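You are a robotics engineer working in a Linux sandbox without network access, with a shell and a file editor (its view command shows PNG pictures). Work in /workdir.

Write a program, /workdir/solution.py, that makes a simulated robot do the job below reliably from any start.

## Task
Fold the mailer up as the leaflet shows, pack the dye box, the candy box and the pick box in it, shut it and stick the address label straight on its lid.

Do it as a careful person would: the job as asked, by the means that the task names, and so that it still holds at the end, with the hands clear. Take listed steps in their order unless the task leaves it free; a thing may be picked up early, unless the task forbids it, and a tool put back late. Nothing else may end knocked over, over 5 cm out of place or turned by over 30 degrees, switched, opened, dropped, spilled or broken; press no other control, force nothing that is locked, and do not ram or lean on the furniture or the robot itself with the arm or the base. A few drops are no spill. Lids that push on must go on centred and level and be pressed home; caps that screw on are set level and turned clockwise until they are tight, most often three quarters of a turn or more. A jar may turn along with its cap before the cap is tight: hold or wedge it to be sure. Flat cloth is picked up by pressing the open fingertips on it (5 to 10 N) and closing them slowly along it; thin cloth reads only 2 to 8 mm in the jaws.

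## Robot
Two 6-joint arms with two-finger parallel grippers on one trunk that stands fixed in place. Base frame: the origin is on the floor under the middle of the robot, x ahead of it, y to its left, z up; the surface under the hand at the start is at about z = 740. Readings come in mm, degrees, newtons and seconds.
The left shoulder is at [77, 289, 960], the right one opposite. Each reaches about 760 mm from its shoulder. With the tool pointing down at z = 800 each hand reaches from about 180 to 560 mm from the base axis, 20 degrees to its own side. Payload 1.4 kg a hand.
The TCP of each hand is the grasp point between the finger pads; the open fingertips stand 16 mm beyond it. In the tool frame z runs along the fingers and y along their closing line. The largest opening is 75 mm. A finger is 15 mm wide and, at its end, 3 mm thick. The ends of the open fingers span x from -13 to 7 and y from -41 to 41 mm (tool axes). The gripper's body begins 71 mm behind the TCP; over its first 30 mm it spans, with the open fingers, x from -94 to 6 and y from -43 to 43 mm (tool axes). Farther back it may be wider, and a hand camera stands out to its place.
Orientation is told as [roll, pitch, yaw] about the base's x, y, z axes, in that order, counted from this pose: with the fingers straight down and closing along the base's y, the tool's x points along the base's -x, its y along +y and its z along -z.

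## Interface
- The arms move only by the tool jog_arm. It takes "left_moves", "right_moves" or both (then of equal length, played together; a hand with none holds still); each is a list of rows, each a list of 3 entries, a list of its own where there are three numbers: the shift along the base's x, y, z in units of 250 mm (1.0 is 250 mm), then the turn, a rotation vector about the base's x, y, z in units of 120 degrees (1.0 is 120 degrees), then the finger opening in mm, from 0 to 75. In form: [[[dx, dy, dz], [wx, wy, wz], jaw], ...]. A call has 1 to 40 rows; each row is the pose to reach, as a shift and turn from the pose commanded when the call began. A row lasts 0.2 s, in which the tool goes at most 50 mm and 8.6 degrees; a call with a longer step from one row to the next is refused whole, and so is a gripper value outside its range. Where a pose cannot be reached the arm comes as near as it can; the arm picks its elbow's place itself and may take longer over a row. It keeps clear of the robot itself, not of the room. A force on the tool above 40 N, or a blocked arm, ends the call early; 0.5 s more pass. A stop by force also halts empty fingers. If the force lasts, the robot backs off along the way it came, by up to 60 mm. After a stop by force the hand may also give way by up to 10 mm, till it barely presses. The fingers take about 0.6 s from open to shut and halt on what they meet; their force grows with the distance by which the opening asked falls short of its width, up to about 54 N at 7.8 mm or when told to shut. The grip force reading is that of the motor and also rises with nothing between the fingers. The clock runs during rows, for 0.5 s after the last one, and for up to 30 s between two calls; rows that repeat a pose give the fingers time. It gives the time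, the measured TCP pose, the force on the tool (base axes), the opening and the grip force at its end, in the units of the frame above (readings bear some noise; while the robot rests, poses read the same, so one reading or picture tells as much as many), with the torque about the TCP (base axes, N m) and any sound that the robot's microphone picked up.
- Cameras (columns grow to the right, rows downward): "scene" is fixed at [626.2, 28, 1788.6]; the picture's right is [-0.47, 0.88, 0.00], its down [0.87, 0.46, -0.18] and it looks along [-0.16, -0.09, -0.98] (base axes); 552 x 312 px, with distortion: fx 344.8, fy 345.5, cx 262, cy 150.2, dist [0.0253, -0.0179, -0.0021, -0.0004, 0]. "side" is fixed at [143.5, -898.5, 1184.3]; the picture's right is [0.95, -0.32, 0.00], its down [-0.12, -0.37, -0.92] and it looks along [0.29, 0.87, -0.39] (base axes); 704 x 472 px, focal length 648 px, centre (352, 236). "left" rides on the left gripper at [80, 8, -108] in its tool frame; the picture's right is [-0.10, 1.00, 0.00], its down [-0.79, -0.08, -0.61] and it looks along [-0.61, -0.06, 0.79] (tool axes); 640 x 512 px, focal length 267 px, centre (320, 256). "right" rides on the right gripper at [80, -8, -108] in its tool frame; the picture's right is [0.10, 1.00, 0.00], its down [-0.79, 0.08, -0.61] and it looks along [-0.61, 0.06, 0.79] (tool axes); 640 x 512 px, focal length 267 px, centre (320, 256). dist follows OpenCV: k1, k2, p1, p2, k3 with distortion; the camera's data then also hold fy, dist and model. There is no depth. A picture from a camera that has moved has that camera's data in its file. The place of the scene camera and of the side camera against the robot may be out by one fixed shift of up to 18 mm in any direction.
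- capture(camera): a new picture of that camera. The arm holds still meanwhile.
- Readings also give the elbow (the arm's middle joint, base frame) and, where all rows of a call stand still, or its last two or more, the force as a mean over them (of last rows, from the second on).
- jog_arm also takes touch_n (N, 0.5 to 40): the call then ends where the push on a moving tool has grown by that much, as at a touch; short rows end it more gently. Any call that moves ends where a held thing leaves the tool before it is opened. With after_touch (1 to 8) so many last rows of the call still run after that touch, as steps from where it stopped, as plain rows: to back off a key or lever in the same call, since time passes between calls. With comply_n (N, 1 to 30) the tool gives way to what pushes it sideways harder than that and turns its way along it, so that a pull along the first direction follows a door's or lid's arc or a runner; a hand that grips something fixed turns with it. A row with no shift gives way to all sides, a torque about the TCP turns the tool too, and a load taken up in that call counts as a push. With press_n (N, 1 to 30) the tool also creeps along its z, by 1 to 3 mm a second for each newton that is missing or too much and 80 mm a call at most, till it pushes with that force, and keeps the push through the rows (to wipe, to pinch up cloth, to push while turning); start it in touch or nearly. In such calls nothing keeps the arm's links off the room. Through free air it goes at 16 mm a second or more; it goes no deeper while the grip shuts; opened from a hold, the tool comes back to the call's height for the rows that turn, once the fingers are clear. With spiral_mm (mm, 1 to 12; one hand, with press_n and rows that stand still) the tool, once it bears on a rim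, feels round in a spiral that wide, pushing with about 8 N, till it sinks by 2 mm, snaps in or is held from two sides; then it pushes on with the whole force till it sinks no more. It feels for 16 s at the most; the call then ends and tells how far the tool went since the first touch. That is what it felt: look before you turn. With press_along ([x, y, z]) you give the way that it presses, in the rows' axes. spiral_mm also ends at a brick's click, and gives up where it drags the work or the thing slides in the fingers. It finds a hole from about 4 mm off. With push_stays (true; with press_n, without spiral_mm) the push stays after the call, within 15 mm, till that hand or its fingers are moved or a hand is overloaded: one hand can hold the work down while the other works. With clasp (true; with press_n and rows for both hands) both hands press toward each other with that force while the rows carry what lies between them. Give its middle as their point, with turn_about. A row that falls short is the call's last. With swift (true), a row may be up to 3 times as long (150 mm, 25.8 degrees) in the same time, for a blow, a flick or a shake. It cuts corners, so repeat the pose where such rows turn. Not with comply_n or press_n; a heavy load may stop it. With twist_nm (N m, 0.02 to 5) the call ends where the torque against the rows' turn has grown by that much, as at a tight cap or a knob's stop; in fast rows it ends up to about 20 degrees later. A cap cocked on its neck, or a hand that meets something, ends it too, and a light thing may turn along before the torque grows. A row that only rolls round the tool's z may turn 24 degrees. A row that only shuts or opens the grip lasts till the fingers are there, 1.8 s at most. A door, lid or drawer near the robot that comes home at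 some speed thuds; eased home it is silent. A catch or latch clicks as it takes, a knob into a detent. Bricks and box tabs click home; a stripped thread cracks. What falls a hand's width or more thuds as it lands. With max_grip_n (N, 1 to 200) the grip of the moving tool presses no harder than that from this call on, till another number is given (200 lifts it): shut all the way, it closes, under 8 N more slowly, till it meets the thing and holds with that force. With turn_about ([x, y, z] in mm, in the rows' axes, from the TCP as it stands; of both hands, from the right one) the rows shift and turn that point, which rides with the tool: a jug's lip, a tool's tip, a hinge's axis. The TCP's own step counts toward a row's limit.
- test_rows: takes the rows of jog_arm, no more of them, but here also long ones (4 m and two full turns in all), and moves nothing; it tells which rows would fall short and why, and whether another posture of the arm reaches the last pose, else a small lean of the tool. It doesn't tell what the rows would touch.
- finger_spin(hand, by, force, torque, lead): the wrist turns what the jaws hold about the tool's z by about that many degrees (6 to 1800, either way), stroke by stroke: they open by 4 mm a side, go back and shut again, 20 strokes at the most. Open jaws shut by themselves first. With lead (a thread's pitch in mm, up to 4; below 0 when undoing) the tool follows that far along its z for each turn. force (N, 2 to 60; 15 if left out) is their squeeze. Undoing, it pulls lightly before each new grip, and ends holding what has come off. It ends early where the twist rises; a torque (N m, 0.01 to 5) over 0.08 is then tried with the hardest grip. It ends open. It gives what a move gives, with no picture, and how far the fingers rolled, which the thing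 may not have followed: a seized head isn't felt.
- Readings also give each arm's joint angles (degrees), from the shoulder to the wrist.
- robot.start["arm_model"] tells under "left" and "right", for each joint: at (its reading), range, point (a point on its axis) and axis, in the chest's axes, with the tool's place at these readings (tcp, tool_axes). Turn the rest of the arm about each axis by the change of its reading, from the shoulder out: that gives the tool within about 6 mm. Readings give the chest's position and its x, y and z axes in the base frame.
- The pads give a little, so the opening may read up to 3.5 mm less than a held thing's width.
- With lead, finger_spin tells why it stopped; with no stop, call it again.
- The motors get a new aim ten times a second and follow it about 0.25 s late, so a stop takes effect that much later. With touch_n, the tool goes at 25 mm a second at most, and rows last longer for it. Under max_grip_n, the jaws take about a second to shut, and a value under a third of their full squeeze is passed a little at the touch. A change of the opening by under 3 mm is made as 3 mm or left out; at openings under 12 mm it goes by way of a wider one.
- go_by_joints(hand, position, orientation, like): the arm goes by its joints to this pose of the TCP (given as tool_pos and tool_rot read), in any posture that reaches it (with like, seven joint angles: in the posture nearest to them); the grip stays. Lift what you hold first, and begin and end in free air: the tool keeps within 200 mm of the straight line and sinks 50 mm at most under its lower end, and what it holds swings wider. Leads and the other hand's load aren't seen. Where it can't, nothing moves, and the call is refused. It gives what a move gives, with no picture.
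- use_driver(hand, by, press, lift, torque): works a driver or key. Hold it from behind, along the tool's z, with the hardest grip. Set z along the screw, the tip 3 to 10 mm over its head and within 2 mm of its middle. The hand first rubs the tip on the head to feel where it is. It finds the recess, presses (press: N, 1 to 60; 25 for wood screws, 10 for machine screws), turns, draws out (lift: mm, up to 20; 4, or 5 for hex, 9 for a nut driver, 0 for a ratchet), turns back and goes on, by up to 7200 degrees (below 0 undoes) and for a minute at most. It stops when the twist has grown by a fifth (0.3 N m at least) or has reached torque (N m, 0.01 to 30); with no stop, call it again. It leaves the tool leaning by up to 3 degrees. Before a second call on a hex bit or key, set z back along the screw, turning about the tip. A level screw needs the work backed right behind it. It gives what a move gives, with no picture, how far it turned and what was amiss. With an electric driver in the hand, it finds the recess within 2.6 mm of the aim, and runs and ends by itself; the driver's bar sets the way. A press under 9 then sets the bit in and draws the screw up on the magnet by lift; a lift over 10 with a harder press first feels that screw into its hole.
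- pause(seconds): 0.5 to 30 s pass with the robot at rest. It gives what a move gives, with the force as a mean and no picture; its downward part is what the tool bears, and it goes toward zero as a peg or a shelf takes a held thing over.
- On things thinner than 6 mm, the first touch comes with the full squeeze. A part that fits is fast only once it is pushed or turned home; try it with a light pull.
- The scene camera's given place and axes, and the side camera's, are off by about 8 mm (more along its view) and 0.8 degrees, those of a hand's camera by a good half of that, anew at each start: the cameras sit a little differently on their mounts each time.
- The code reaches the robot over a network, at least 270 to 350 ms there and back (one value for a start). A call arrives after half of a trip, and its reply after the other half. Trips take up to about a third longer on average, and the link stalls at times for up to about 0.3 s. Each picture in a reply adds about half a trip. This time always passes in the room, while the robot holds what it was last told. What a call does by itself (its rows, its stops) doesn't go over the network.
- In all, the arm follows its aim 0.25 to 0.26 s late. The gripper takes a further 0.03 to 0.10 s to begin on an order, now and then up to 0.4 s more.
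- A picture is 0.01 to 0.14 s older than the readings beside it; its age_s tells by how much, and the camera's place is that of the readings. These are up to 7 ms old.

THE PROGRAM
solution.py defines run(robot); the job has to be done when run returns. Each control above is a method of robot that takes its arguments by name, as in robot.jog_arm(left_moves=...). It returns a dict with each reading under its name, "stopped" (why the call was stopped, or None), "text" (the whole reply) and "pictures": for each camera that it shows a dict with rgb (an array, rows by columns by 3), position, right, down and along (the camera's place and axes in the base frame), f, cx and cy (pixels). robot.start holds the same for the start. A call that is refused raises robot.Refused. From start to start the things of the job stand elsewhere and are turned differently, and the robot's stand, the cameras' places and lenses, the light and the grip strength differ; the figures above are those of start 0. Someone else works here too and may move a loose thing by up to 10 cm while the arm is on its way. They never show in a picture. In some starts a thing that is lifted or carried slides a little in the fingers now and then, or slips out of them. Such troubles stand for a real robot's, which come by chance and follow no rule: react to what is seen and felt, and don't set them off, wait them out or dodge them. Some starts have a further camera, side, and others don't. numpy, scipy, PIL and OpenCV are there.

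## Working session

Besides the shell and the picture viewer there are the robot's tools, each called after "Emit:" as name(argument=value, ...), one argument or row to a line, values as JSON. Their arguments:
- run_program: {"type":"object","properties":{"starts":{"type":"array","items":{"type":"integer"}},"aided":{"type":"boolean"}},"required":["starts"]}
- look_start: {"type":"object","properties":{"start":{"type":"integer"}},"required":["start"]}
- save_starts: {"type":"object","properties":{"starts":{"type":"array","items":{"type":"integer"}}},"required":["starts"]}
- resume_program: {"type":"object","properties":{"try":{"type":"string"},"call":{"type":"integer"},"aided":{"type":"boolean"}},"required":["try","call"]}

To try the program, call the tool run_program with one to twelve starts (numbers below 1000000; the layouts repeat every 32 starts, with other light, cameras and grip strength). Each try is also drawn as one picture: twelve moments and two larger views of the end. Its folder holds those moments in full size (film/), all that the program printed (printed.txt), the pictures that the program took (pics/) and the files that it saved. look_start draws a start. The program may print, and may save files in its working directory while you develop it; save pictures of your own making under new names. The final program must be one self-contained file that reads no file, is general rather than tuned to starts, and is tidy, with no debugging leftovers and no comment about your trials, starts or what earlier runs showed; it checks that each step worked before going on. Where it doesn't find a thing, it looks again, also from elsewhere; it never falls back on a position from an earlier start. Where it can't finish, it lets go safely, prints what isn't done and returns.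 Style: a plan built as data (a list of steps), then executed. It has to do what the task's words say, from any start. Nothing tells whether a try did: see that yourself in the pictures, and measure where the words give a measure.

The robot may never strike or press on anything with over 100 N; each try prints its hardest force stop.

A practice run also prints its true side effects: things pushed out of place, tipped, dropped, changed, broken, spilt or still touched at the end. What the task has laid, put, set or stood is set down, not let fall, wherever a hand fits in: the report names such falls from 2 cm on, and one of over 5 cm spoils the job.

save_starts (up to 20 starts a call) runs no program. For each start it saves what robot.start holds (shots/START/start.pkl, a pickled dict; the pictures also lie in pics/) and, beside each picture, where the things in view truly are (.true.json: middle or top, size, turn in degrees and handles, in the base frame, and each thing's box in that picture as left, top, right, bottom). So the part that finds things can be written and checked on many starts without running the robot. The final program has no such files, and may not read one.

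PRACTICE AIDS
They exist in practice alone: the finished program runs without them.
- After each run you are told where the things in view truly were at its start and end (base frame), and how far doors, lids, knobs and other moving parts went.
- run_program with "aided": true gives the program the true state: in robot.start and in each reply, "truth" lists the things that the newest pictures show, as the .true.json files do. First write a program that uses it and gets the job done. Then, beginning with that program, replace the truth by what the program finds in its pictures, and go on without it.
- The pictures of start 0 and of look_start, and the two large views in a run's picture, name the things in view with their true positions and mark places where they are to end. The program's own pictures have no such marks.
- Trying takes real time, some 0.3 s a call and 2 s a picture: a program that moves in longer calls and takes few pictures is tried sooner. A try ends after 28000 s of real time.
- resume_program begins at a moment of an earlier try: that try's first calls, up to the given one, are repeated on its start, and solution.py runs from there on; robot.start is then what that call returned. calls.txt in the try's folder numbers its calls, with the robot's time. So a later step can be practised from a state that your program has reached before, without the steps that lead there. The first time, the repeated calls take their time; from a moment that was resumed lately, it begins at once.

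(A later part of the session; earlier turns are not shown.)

```bash
cd /workdir; cat ops6.py; cat ops4.py; cat ops5.py; cat ops2.py ops3.py; cat solution.py
```

```text
from ops5 import *
class Site:
    """a free panel that lies flat: hinge point, outward direction, length, the hand's pose over it"""
    def __init__(s,key,at,n,L,R,f,gap,g,N):
        s.key,s.at,s.n,s.L,s.R,s.f,s.gap,s.g,s.N=key,A(*at,0),A(*n,0),L,R,f,gap,g,N;s.ax=np.cross(s.n,A(0,0,1))
    def turn(s,a): return rv(s.ax*a)
def S_front(h,u=50,out=10): return Site('front wall',(u,-59),(0,-1),69.5,Ry(out)@Rz(90)@BASE_R,1,3,11,22)
def S_ear(h,back=25): return Site(h+' back ear',(100,92),(1,0),53.5,Rx(back)@BASE_R,-1,9,5.5,18)
def S_side(h,back=10): return Site(h+' inner wall',(180.1,0),(1,0),67.2,Rx(back)@BASE_R,-1,4.5,7,18)
def lowest(R): return 6*abs(R[2,0])
def stroke(d,h,S,top,last,b=3):
    a0=now(d,S.key);N=S.N;span=S.L*cs(a0)[0];r0=-min(9,S.gap+(S.L-span)*.6);J=min(75,span-r0+7)
    def W(a,j,N=0,jc=None,z=2.8,r=r0):
        R=S.turn(a)@S.R;return wp(d,h,S.at+S.n*r+A(0,0,z+lowest(R)),R,j,-S.n*N*.2*(a>0)-A(0,0,N),S.f,jc)
    go=lambda W,**k:d.go(**{h:W},**k);jaw=lambda:d.last[h+'_opening'];flat=a0<6
    if not flat: b=1.5
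    def Wl(j,N,jc=None,z=2.8):
        if not flat: return W(-b,j,N,jc,z)
        R=S.turn(-b)@S.R;return wp(d,h,S.at+S.n*r0+A(0,0,z+lowest(R))-R@A(0,-S.f*j/2,0),R,j,(0,0,-N),0,jc)
    go([W(-b,J,z=80),W(-b,J,z=16)],hold=1)
    z=1.8+d.settle(h,lambda dz:Wl(J,N,z=1.8+dz),N)
    jc=S.L-15 if flat else 0
    j=span-r0;go(Wl(j,N,jc,z),hold=8,max_grip_n=S.g*(1.6 if a0>30 else 1));j=jaw();log='b%.1f z%.1f j%.0f'%(b,z,j)
    if j>span-8:
        go([W(a,j,N,jc,z) for a in np.linspace(-b,top,9)],w=20,hold=1);j=jaw();log+=' j%.0f'%j
        if flat or j>S.L*.6:
            go(W(top,min(75,j+12),N*.3,None,z),hold=2,max_grip_n=200);go(W(top*.6,75,0,z=35));go(W(0,75,0,z=90));see(d,log);return False
    elif flat: go((None,None,J),hold=2,max_grip_n=200);d.up(h,70);see(d,log);return False
    go(W(0,3,8,0,z+1,-1.4),hold=4,max_grip_n=200)
    go([W(a,3,N*.6,0,z+1+a/30,-1.4) for a in np.linspace(0,last,9)],w=20,hold=3)
    go([W(a,3,2,0,z+2,-1.4) for a in np.linspace(last,-10,5)],w=40)
    go(W(-10,24,0,24,z+5,-10),hold=3);go(W(-5,24,0,24,z+90,5));see(d,log+' pinch');return True
def fold(d,h,S,goal,top=44,last=25,n=8):
    tilts=[3,4.2,1.8,5.4,.6,3,3,3]
    for k in range(n):
        if now(d,S.key)>goal: return
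        stroke(d,h,S,top,last,tilts[k])
def over(d,h,S,r,top=0,N=12,to=None):
    """pinch the standing panel, bend it over, carry the blank"""
    t0=now(d,S.key);go=lambda W,**k:d.go(**{h:W},**k)
    def W(t,j=0,out=0,dz=0):
        R=S.turn(t-90)@S.R;return wp(d,h,S.at+A(0,0,1.4+dz)+S.turn(t)@S.n*r-out*R[:,2],R,j)
    go([W(max(t0,80),30,110),W(t0,30,65)]);go(W(t0,30),v=80,hold=1);go(W(t0),hold=4,max_grip_n=200)
    if top:
        swing(d,h,W,np.linspace(t0,top,9),N,hold=6);brief(d,'top',h);t0=.64*(top-20)
        swing(d,h,W,np.linspace(top,t0,6),N*.6)
    if to:
        d.go(**{h:(d.cmd[h][0]+A(0,0,12),)},v=50,hold=1);d.anchor(h);d.c,d.Q=A(*to[:2],741),Rz(to[2]);go([W(t0,dz=5),W(t0,dz=1)],v=80,w=20,hold=1)
    leave(d,h);see(d)
def over(d,h,S,r,top=0,N=12,to=None,at=None):
    t0=now(d,S.key);go=lambda W,**k:d.go(**{h:W},**k)
    def W(t,j=0,out=0,dz=0):
        R=S.turn(t-90)@S.R;return wp(d,h,S.at+A(0,0,1.4+dz)+S.turn(t)@S.n*r-out*R[:,2],R,j)
    def carry(to,t):
        d.c,d.Q=A(*to[:2],741),Rz(to[2]);go([W(t,dz=4),W(t,dz=1)],v=80,w=20,hold=1)
    t1=min(t0+6,max(t0,80));z=A(0,0,50)
    p=W(t1,40,55);go([(p[0]+z,*p[1:]),p],hold=1);go(W(t1,40),v=80,hold=1);go(W(t0),hold=4,max_grip_n=200)
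    if d.last[h+'_opening']<1: print('missed');return
    if at: go(W(t0,dz=4));carry(at,t0)
    if top:
        swing(d,h,W,np.linspace(t0,top,9),N,hold=6);brief(d,'top',h);t0=.64*(top-20)
        swing(d,h,W,np.linspace(top,t0,6),N*.6)
    if to:
        d.go(**{h:(d.cmd[h][0]+A(0,0,12),)},v=50,hold=1);d.anchor(h);carry(to,t0)
    leave(d,h);see(d)
def front_ear(d,h,top=140,z=28,r=44,dbg=False):
    t=now(d,'front wall')
    def W(e,r=r,z=z):
        q=A(100,-59,1.4)+Rx(90-t)@A(r*cs(e)[0]+7*cs(e)[1],r*cs(e)[1]-7*cs(e)[0],z)
        return wp(d,h,q,Ry(5)@Rz(-50)@BASE_R,0)
    go=lambda W,**k:d.go(**{h:W},**k)
    go([W(-25,50,120),W(-25,50,z+10)]);brief(d,'down',h)
    for e in np.linspace(-10,top,11): go(W(e),v=50);brief(d,'e%d'%e,h)
    for e in(110,85,60):go(W(e),v=90);brief(d,'e%d'%e,h)
    go(W(55,50,120),v=90,hold=1);see(d)
def front_ear(d,h,top=148,r=44):
    def W(e,r=r,z=None):
        z=np.interp(e,[90,150],[28,9]) if z is None else z
        q=A(100,-59,1.4)+Rx(6)@A(r*cs(e)[0]+7*cs(e)[1],r*cs(e)[1]-7*cs(e)[0],z)
        return wp(d,h,q,Ry(5)@Rz(-50)@BASE_R,0)
    go=lambda W,**k:d.go(**{h:W},**k)
    go([W(-30,50,120),W(-30,50,38)]);go([W(e) for e in np.linspace(-10,top,11)],v=50,hold=5);brief(d,'ear',h)
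    go([W(e,z=9) for e in(120,95,70)]+[W(60,50,20),W(55,50,120)],v=90,hold=1);see(d)
def front_up(d,h):
    W=lambda v,z:wp(d,h,(80,v,z),Rx(12)@Rz(90)@BASE_R,0)
    d.go(**{h:[W(-100,120),W(-100,45)]});d.go(**{h:W(-62,48)},v=50,hold=3);brief(d,'push',h);d.go(**{h:[W(-95,48),W(-95,120)]});see(d)
def back_wall(d,h,a=17,b=40,l0=-20,l1=40,end=88,N=16):
    e0=now(d,h+' back ear')
    def W(t,j=0,out=0):
        e=e0+(90-e0)*min(1,t/40);lean=np.interp(t,[0,45,90],[l0,l0+47,l1])
        R=Rx(t)@Ry(90-e)@Rx(lean-t)@BASE_R;c=A(0,59,1.4)+Rx(t)@A(100+b*cs(e)[0],a,b*cs(e)[1])
        return wp(d,h,c+(8-out)*R[:,2],R,j)
    go=lambda W,**k:d.go(**{h:W},**k)
    go([W(0,30,90),W(0,30,40)]);go(W(0,30),v=80,hold=1);go(W(0),hold=4,max_grip_n=200);brief(d,'pinch',h)
    swing(d,h,W,np.linspace(0,30,4),5);brief(d,'up',h)
    swing(d,h,W,np.linspace(30,60,4),N);brief(d,'up',h)
    swing(d,h,W,np.linspace(60,end,4),N,hold=8,push_stays=True);brief(d,'up',h)
from ops3 import *
FRONT=site(1,69.5,3,(0,1,0),lambda r,z,a:(75,-59-r,z,90,8,-a));FRONT.k=lambda h:'front wall';FRONT.g=11;FRONT.N=22
EAR=site(-1,53.5,9,(-1,0,0),lambda r,z,a:(100+r,88,z,0,-a,12));EAR.k=lambda h:h+' back ear';EAR.g=5.5;EAR.N=18
SIDE_=site(-1,67.2,4.5,(-1,0,0),lambda r,z,a:(180.1+r,0,z,0,-a,5));SIDE_.k=lambda h:h+' inner wall';SIDE_.g=7;SIDE_.N=18
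def stroke(d,h,at,top,last,b=3):
    a0=now(d,at.k(h));N=at.N;span=at.L*cs(a0)[0];r0=-min(9,at.gap+(at.L-span)*.6);J=min(75,span-r0+7)
    def W(a,j,N=0,fp=1,jc=None,z=2.8,r=r0):
        p,R,_=d.wf(h,(*at(r,z,a),j,at.f),np.array(at.push)*N*.2*(fp>0)+A(0,0,-N),fp*at.f);return p,R,j if jc is None else jc
    go=lambda W,**k:d.go(**{h:W},**k);jaw=lambda:d.last[h+'_opening'];flat=a0<6
    if not flat: b=1.5
    go([W(-b,J,z=80),W(-b,J,z=16)],hold=1)
    z=1.8+d.settle(h,lambda dz:W(-b,J,N,1-flat,z=1.8+dz),N)
    jc=at.L-15 if flat else 0
    j=span-r0;go(W(-b,j,N,1-flat,jc,z),hold=8,max_grip_n=at.g*(1.6 if a0>30 else 1));brief(d,'sq',h);j=jaw()
    if j>span-8:
        go([W(a,j,N,1,jc,z) for a in np.linspace(-b,top,9)],w=20,hold=1);brief(d,'tu',h);j=jaw()
        if flat or j>at.L*.6:
            go(W(top,min(75,j+12),N*.3,1,None,z),hold=2,max_grip_n=200);go(W(top*.6,75,0,z=35));go(W(0,75,0,z=90));see(d);return False
    elif flat: go((None,None,J),hold=2,max_grip_n=200);d.up(h,70);see(d);return False
    go(W(0,3,8,1,0,z+1,-1.4),hold=4,max_grip_n=200);brief(d,'pinch',h)
    go([W(a,3,N*.6,1,0,z+1+a/30,-1.4) for a in np.linspace(0,last,9)],w=20,hold=3);brief(d,'twist',h)
    go([W(a,3,2,1,0,z+2,-1.4) for a in np.linspace(last,-10,5)],w=40)
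    go(W(-10,24,0,1,24,z+5,-10),hold=3);go(W(-5,24,0,1,24,z+90,5));see(d);return True
def fold(d,h,at,goal,top,last,n=7):
    tilts=[3,4.2,1.8,5.4,.6,3,3]
    for k in range(n):
        if now(d,at.k(h))>goal: return
        stroke(d,h,at,top,last,tilts[k])
MIR=np.diag([-1.,1,1])
def wp(d,h,tip,R,jaw,F=(0,0,0),f=0,jc=None):
    """tip of finger f at tip with local orientation R (right-hand frame, mirrored for the left)"""
    tip=A(*tip);p=tip-R@A(0,-f*jaw/2,TIP);F=A(*F)
    if h=='left': p,tip,F,R=MIR@p,MIR@tip,MIR@F,MIR@R@np.diag([1,-1.,1])
    c=A(*d.c[:2],740);return (*to_cmd_f(h,c+d.Q@p,d.Q@R,d.off[h],d.Q@F,c+d.Q@tip),jaw if jc is None else jc)
def Rx(a): return rv([a,0,0])
def Ry(a): return rv([0,a,0])
def back_wall(d,h,top=50,a=30,b=16,keep=88):
    t0=now(d,'back wall');e=now(d,h+' back ear');l0=max(0,t0-36);t1=min(keep,t0+top-l0)
    def W(t,e,j,b=b,N=0):
        R=Rx(t)@Ry(90-e)@Rx(l0-t0)@BASE_R
        return wp(d,h,A(0,59,1.4)+Rx(t)@A(100+b*cs(e)[0],a,b*cs(e)[1]),R,j,(0,0,-N))
    go=lambda W,**k:d.go(**{h:W},**k)
    go([W(t0,e,34,100),W(t0,e,34,70)]);go(W(t0,e,34),v=80,hold=1);go(W(t0,e,0),hold=4,max_grip_n=200);brief(d,'pinch',h)
    go([W(t,e+(82-e)*min(1,(t-t0)/20),0,N=4+10*min(1,(t-t0)/20)) for t in np.linspace(t0,t1,8)],w=20,hold=2);brief(d,'up',h)
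    if t1>=keep: return True
    tr=max(t0,.64*(t1-15))
    go([W(t,75,0,N=3) for t in np.linspace(t1,tr,4)],w=30);go(W(tr,75,30),hold=3);go(W(tr,75,30,100));see(d)
def side_roll(d,h,v=-24,bk=14):
    def W(ph,de,r,L,j,F=0):
        H=A(103.3,1.4)+70*cs(ph);n=cs(ph+de-90);t=H+3.4*cs(ph+de/2)*2+(r-4)*cs(ph+de)+1.4*n
        return wp(d,h,(t[0],v,t[1]),Rx(bk)@Ry(L)@BASE_R,j,(-F*n[0],0,-F*n[1]),-1)
    T=lambda u,z,L,j,f=-1,F=(0,0,0):wp(d,h,(u,v,z),Rx(bk)@Ry(L)@BASE_R,j,F,f)
    go=lambda W,**k:d.go(**{h:W},**k)
    go([T(265,80,30,0),T(268,25,42,0)]);go(T(265,5,42,0),v=60,hold=2);brief(d,'low',h)
    go([T(232,5,42,0),W(12,20,50,42,0),W(30,28,52,42,0)],v=50,hold=1);brief(d,'a',h)
    go([W(45,40,55,40,0,2),W(60,60,55,40,60,3)],v=50,hold=1);brief(d,'b',h)
    go([W(70,75,55,40,70,3),W(78,90,55,38,68,4)],v=40,hold=1);brief(d,'c',h)
    go([W(88,108,55,20,66,4)],v=40,hold=1);brief(d,'d',h)
    go([W(90,135,55,8,50,5)],v=40,hold=1);brief(d,'e',h)
    go([W(90,160,52,3,28,6)],v=40,hold=1);brief(d,'f',h)
    r=go([T(95,20,0,0,-1)],v=40,hold=4);brief(d,'g',h);print([l for l in r['text'].split('\n') if 'click' in l or 'sound' in l])
    go(T(88,22,0,24),hold=3);go(T(88,120,0,24));see(d)
def back_wall(d,h,a=17,b=40,l0=-20,l1=45,end=90):
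    t0=now(d,'back wall');e0=now(d,h+' back ear')
    def W(t,j=0,N=0,b=b,e=None,dz=0):
        e=e0+(88-e0)*min(1,t/60) if e is None else e
        lean=l0+t if t<55 else l0+55+(l1-l0-55)*(t-55)/35
        R=Rx(t)@Ry(90-e)@Rx(lean-t)@BASE_R;c=A(0,59,1.4+dz)+Rx(t)@A(100+b*cs(e)[0],a,b*cs(e)[1])
        return wp(d,h,c+8*R[:,2],R,j,(0,0,-N))
    go=lambda W,**k:d.go(**{h:W},**k)
    go([W(0,34,b=120),W(0,34,b=80)]);go(W(0,34),v=80,hold=1);go(W(0),hold=4,max_grip_n=200);brief(d,'pinch',h)
    for t0,t1 in((0,30),(30,55),(55,75),(75,end)):
        go([W(t,N=np.interp(t,[0,30,55,90],[0,4,14,18])) for t in np.linspace(t0,t1,5)[1:]],w=20,v=40,hold=1);brief(d,'up%d'%t1,h)
    return W
def front_over(d,h,u=70,out=35,r=26,top=148,N=12,wait=0):
    t0=now(d,'front wall')
    def W(t,j=0,r=r,N=0,du=0):
        R=Rx(90-t)@Ry(out)@Rz(90)@BASE_R
        return wp(d,h,A(u+du,-59,1.4)+Rx(90-t)@A(0,0,r),R,j,(0,0,-N))
    go=lambda W,**k:d.go(**{h:W},**k)
    go([W(90,30,140,du=40),W(t0,30,90,du=35)]);go(W(t0,30),v=80,hold=1);go(W(t0),hold=4,max_grip_n=200);brief(d,'pinch',h)
    ts=np.linspace(t0,top,4)
    for a,b in zip(ts,ts[1:]):
        off=d.cmd[h][0]-W(a)[0];off[:2]=0
        go([(W(t)[0]+off,*W(t)[1:]) for t in np.linspace(a,b,4)[1:]],w=15,v=40,hold=2,press_n=N,press_along=[0,0,-1]);brief(d,'t%d F%s'%(b,d.force(h).round()),h)
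    if wait: d.r.pause(seconds=wait)
    go([W(t,N=4) for t in np.linspace(top-10,84,6)],w=30);go(W(84,24),hold=3);go(W(88,24,120,du=40));see(d)
from ops4 import *
DOWN=[0,0,-1]
def swing(d,h,W,ts,N,**k):
    off=d.cmd[h][0]-W(ts[0])[0];off[:2]=0
    return d.go(**{h:[(W(t)[0]+off,*W(t)[1:]) for t in ts[1:]]},w=25,v=60,press_n=N,press_along=DOWN,**k)
def leave(d,h,jaw=24,by=90):
    d.go(**{h:(None,None,jaw)},hold=3);d.go(**{h:(d.cmd[h][0]-by*d.cmd[h][1][:,2],)},v=150,hold=1);d.anchor(h)
def over(d,h,key,W,top=147,N=12):
    t0=now(d,key);go=lambda W,**k:d.go(**{h:W},**k)
    go([W(90,30,140),W(t0,30,90)]);go(W(t0,30),v=80,hold=1);go(W(t0),hold=4,max_grip_n=200)
    swing(d,h,W,np.linspace(t0,top,9),N,hold=6);brief(d,'top',h)
    swing(d,h,W,np.linspace(top,82,6),N*.6);leave(d,h);see(d)
def front_over(d,h,u=70,out=35):
    def W(t,j=0,r=26): return wp(d,h,A(u+(r-26)*np.tan(rad(out))*.6,-59,1.4)+Rx(90-t)@A(0,0,r),Rx(90-t)@Ry(out)@Rz(90)@BASE_R,j)
    over(d,h,'front wall',W,N=14)
def ear_over(d,h,back=20):
    def W(t,j=0,r=22): return wp(d,h,A(100,88-(r-22)*np.tan(rad(back))*.6,1.4)+Ry(90-t)@A(0,0,r),Ry(90-t)@Rx(back)@BASE_R,j)
    over(d,h,h+' back ear',W,top=144,N=8)
def front_ear(d,h,top=140,z=28,r=44):
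    t=now(d,'front wall')
    def W(e,r=r,z=z):
        q=A(100,-59,1.4)+Rx(90-t)@A(r*cs(e)[0]+7*cs(e)[1],r*cs(e)[1]-7*cs(e)[0],z)
        return wp(d,h,q,Ry(5)@Rz(-50)@BASE_R,0)
    go=lambda W,**k:d.go(**{h:W},**k)
    go([W(-25,50,120),W(-25,50,z+10)]);go([W(e) for e in np.linspace(-10,top,11)],v=50,hold=5);brief(d,'ear',h)
    go([W(e) for e in(110,85,60)]+[W(55,50,120)],v=90,hold=1);see(d)
def back_wall(d,h,l0,t1,a=34,b=22,keep=False,N=10):
    t0=now(d,'back wall');e0=now(d,h+' back ear')
    def W(t,j=0,b=b):
        e=e0+(90-e0)*min(1,(t-t0)/30)
        return wp(d,h,A(0,59,1.4)+Rx(t)@A(100+b*cs(e)[0],a,b*cs(e)[1]),Rx(t)@Ry(90-e)@Rx(l0-t0)@BASE_R,j)
    go=lambda W,**k:d.go(**{h:W},**k)
    p=W(t0,30);go([(p[0]-k*p[1][:,2],*p[1:]) for k in(110,55)]);go(p,v=80,hold=1);go(W(t0),hold=4,max_grip_n=200);brief(d,'pinch',h)
    swing(d,h,W,np.linspace(t0,t1,9),N,hold=5,**({'push_stays':True} if keep else {}));brief(d,'up',h)
    if keep: return
    swing(d,h,W,np.linspace(t1,.64*(t1-20),5),N*.6);leave(d,h,by=70);see(d)
def away(d,h): d.go(**{h:[(d.cmd[h][0]*A(1,1,0)+A(0,0,max(d.cmd[h][0][2],900)),),d.wv(h,330,-340*SGN[h],170,0,0)]})
def carry(d,h,x,y,yaw=-90,u=30):
    t0=now(d,'front wall');t1=max(t0,70)
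    def W(t,j=0,r=30,dz=0): return wp(d,h,A(u,-59,1.4+dz)+Rx(90-t)@A(0,0,r),Rx(90-t)@Ry(10)@Rz(90)@BASE_R,j)
    go=lambda W,**k:d.go(**{h:W},**k)
    go([W(90,30,140),W(t0,30,90)]);go(W(t0,30),v=80,hold=1);go(W(t0),hold=4,max_grip_n=200);go(W(t0,dz=3))
    d.c,d.Q=A(x,y,741),Rz(yaw);go([W(t0,dz=3),W(t0)],v=80,w=20,hold=1);leave(d,h);see(d,'carried')
from rig import *
from ops import drag,move_box,cs,rad,other
def see(d,tag=''):
    d.cap('side');a=d.angles();d.cap('scene');d.look()
    o={k:t['now'] for k,t in d.T.items() if 'now' in t and abs(t['now'])>2}
    m=d.T['mailer'];print('  >',tag,'t=%.0f M%s %s t%s'%(d.last['time'],m['centre'][:2],m['yaw'],m['tilt']),' '.join(sorted(''.join(w[0] for w in k.split()[1:]).upper()+('w' if 'wing' in k else '')+'=%.0f'%x for k,x in o.items())))
def now(d,k): return d.T.get('mailer '+k,{'now':0})['now']
def stroke(d,h,at,top,N=20,g=11,tilts=(3,4.2,1.8,5)):
    """at(r,z,a) gives pose arguments (u,v,z,yaw,out,back) of the pressing finger r out from its hinge, turned by a; at.f is that finger"""
    def W(r,a,N,fp,j=75,jj=75,z=2.8):
        p,R,_=d.wf(h,(*at(r,z,a),jj,at.f),np.array(at.push)*N*.25*(fp>0)+A(0,0,-N),fp*at.f);return p,R,j
    r0=at.L-75+at.gap;r1=r0+2;jj=70
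    for b in tilts:
        d.go(**{h:[W(r0,-b,0,0,z=60),W(r0,-b,0,0,z=16)]},hold=1)
        z=1.8+d.settle(h,lambda dz:W(r0,-b,N,0,z=1.8+dz),N)
        d.go(**{h:W(r1,-b,N,0,55,jj,z)},hold=5,max_grip_n=g);d.say2('squeezed',h)
        d.go(**{h:[W(r1,a,N,1,55,jj,z) for a in np.linspace(-b,top,9)]},w=20,hold=1);d.say2('turned',h)
        ok=d.last[h+'_opening']>58 and d.last[h+'_gripper_force']>4
        d.go(**{h:[W(r1,a,N*.6,1,55,jj,z) for a in np.linspace(top,top*.4,4)]},w=30)
        d.go(**{h:W(r1,top*.4,N*.4,1,75,75,z)},hold=2,max_grip_n=200)
        d.go(**{h:(d.cmd[h][0]-50*d.cmd[h][1][:,2],)},v=120,hold=1);see(d)
        if ok: return True
def site(f,L,gap,push,fn): fn.f,fn.L,fn.gap,fn.push=f,L,gap,push;return fn
FRONT=site(1,69.5,.5,(0,1,0),lambda r,z,a:(75,-59-r,z,90,8,-a))
BACK=site(-1,66.5,4.5,(0,-1,0),lambda r,z,a:(117,59+r,z,90,8,a))
SIDE_=site(-1,74,2,(-1,0,0),lambda r,z,a:(173.3+r,0,z,0,-a,0))
def front_twist(d,h,u=75,out=20,top=50,xc=340):
    def W(v,z,b,j,N=0,dv=0,jc=None):
        p,R,_=d.wf(h,(u,v+dv,z,90,out,b,max(j,3),1),(0,0,-N),1);return p,R,j if jc is None else jc
    d.go(**{h:[W(-54,70,2,75),W(-54,18,2,75)]},hold=1)
    z=3+d.settle(h,lambda dz:W(-54,3+dz,2,75,4),4);d.say2('around',h)
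    d.go(**{h:W(-59,z+1,2,62,4,jc=0)},v=30,hold=4,max_grip_n=12);d.say2('touch',h)
    d.go(**{h:[W(-61,z+6,1,45,4,jc=0),W(-63,z+14,0,25,4,jc=0),W(-59,z+16,0,3,2,jc=0)]},v=12,hold=2,max_grip_n=28);d.say2('forked',h)
    d.go(**{h:W(-58,z+5,0,0,2)},v=15,hold=1,max_grip_n=12);d.say2('seated',h)
    d.go(**{h:W(-58,z+7,0,0,0)},hold=2,max_grip_n=200)
    dv=min(0,xc-d.c[0]);d.go(**{h:W(-58,z+7,0,0,0,dv)},v=50);r=z+4
    H=lambda a:W(-59+r*cs(a)[1]+1.4*cs(a)[0],3+r*cs(a)[0],-a,0,0,dv)
    d.go(**{h:[H(a) for a in np.linspace(0,top,7)]},w=20,hold=2);d.say2('twisted',h);d.cap('side');print(d.angles())
    d.go(**{h:[H(a) for a in np.linspace(top,-8,7)]},w=30);d.go(**{h:W(-60,z+7,8,0,0)},v=50,hold=1)
    d.go(**{h:W(-47,z+8,4,30)},hold=3);d.up(h,90);see(d)
def hold(d,h,u=62,v=-10,N=18,o=(0,0,0,70)):
    W=lambda z,N:d.wf(h,(u,v,z,*o,0),(0,0,-N),0)
    d.go(**{h:[W(110,0),W(16,0)]},hold=1);d.settle(h,lambda dz:W(2+dz,N),N);d.cap('side');d.look()
def sweep(d,h,W,v=40,hold=3): d.mv(h,*W,v=v,hold=hold)
def back_ear(d,h):
    from ops import lift
    at=lambda r,z:(100+r,88,z);b=8
    d.mv(h,(165,88,110,0,0,b));lift(d,h,at,53.5,52,(0,0,b));d.cap('side');d.look()
    r=40;P=lambda a,r,out:(100+r*cs(a)[0],88,1.4+r*cs(a)[1],0,out,b+4)
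    d.mv(h,(175,88,30,0,28,b),(168,88,5,0,28,b),hold=1)
    d.mv(h,*[P(a,r,28-a/10) for a in np.arange(10,151,14)],v=40,hold=3);d.say2('over',h)
    d.mv(h,P(110,48,15),P(75,60,15),P(70,110,5),v=80);see(d)
from ops2 import *
QUIET=False
def brief(d,tag,h):
    d.cap('side')
    if tag in('sq','tu') and QUIET: return
    j=d.jaw[h];d.jaw[h]=d.last[h+'_opening'];I=lambda x:','.join('%.0f'%k for k in x)
    print(tag,I(d.tip(h,-1)),I(d.tip(h,1)),'L',I(d.ang(h)),'P',I(d.push(h)),'j%.1f'%d.last[h+'_opening'],d.angles());d.jaw[h]=j
FRONT=site(1,69.5,.5,(0,1,0),lambda r,z,a:(75,-59-r,z,90,8,-a))
EAR=site(-1,53.5,5,(-1,0,0),lambda r,z,a:(100+r,85,z,0,-a,12))
SIDE_=site(-1,67.2,3,(-1,0,0),lambda r,z,a:(180.1+r,-10,z,0,-a,5))
def ratchet(d,h,at,top=40,last=50,N=20,g=11,n=8,once=False,tilts=(3,4.2,1.8,5.4,.6)):
    J=min(75,at.L+12);r0=at.L-J+at.gap;r1=min(r0+2,-3)
    def W(a,j,N=0,fp=1,jc=None,z=2.8,r=r1):
        p,R,_=d.wf(h,(*at(r,z,a),j,at.f),np.array(at.push)*N*.25*(fp>0)+A(0,0,-N),fp*at.f);return p,R,j if jc is None else jc
    go=lambda W,**k:d.go(**{h:W},**k);jaw=lambda:d.last[h+'_opening']
    for b in tilts:
        go([W(-b,J,z=70,r=r0),W(-b,J,z=16,r=r0)],hold=1)
        z=1.8+d.settle(h,lambda dz:W(-b,J,N,0,z=1.8+dz,r=r0),N)
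        j=at.L-r1-2;go(W(-b,j,N,0,at.L-15,z),hold=6,max_grip_n=g);brief(d,'sq',h)
        if jaw()>at.L-8:
            go([W(a,j,N,1,at.L-15,z) for a in np.linspace(-b,top,9)],w=20,hold=1);brief(d,'tu',h)
            if jaw()>at.L-10: break
        go((None,None,J),hold=2,max_grip_n=200);d.up(h,40);see(d)
    else: return
    for k in range(n):
        go([W(a,j,N*.6,1,d.jaw[h],z) for a in np.linspace(top,top*.5,4)],w=30)
        go([W(top*.5,J,N*.5,1,J,z)]*3+[W(a,J,N*.5,1,J,z) for a in np.linspace(top*.5,-2,4)],w=30,hold=1,max_grip_n=200)
        if once: d.up(h,60);see(d);return
        j=at.L-5;go(W(-2,j,N,1,0,z),hold=7,max_grip_n=g);brief(d,'sq',h);j=jaw()
        if j<at.L*.6: break
        go([W(a,j,N,1,0,z) for a in np.linspace(-2,top,9)],w=20,hold=1);brief(d,'tu',h);j=jaw()
        if j<at.L*.6: break
    go(W(0,3,8,1,0,z+1,-1.4),hold=4,max_grip_n=200);brief(d,'pinch',h)
    go([W(a,3,N*.7,1,0,z+1+a/30,-1.4) for a in np.linspace(0,last,9)],w=20,hold=3);brief(d,'twist',h)
    go([W(a,3,2,1,0,z+2,-1.4) for a in np.linspace(last,-10,5)],w=40)
    go(W(-10,24,0,1,24,z+5,-10),hold=3);go(W(-5,24,0,1,24,z+90,5));see(d)
def front_ear(d,h,top=125):
    a0=now(d,'front wall');v0=-59-42*cs(a0)[0]
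    W=[(100+r*cs(a)[0],v0+r*cs(a)[1],36,y,8) for a,r,y in((-50,55,-30),(-10,40,-30),(30,40,-20),(60,40,-10),(90,40,0),(top-10,40,15),(top+8,40,30))]
    d.mv(h,(*W[0][:2],110,*W[0][3:]),W[0]);d.mv(h,*W[1:],v=50,hold=3);brief(d,'ear over',h)
    d.mv(h,W[4],(W[3][0]+15,*W[3][1:]),(W[3][0]+15,W[3][1],120,0),v=80,hold=1);see(d)
def side_up(d,h,top=100):
    sd=h+' ';t=now(d,sd+'wall top');i=now(d,sd+'inner wall')+t
    E=A(173.3,1.4)+6.8*cs(t)+18*cs(i)
    d.mv(h,(E[0]+100*cs(i)[0],-10,110,0,90-i,5,40),(E[0],-10,E[1],0,90-i,5,40),hold=1);d.go(**{h:(None,None,0)},hold=4);brief(d,'pinch',h)
    def P(a,l):
        p=A(103.3,1.4)+70*cs(a)+24*cs(90-l);return (p[0],-10,p[1],0,l,5,0)
    d.mv(h,*[P(a,(90-i)+(-40-90+i)*min(1,a/60)) for a in np.linspace(0,top,11)],v=50,hold=3);brief(d,'top',h)
    d.mv(h,P(75,-40),P(55,-38),v=50);brief(d,'back',h)
    p=P(55,-38);d.mv(h,(*p[:6],30),hold=3);d.mv(h,(p[0]-40,-10,p[2]+55,0,-35,5,30),(p[0]-20,-10,p[2]+90,0,0,5,30));see(d)
import sys; sys.path.insert(0,'/workdir')
from ops6 import *
def run(robot):
    d=Rig(robot);see(d);d.anchor('right');d.anchor('left');h='right';away(d,h)
    hold(d,'left',25,10,o=(0,15,0,70));front_ear(d,'right');front_up(d,h);away(d,'right');d.up('left',110);see(d)
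    back_wall(d,'left',l0=-14);see(d)
    side_roll(d,'right')
```

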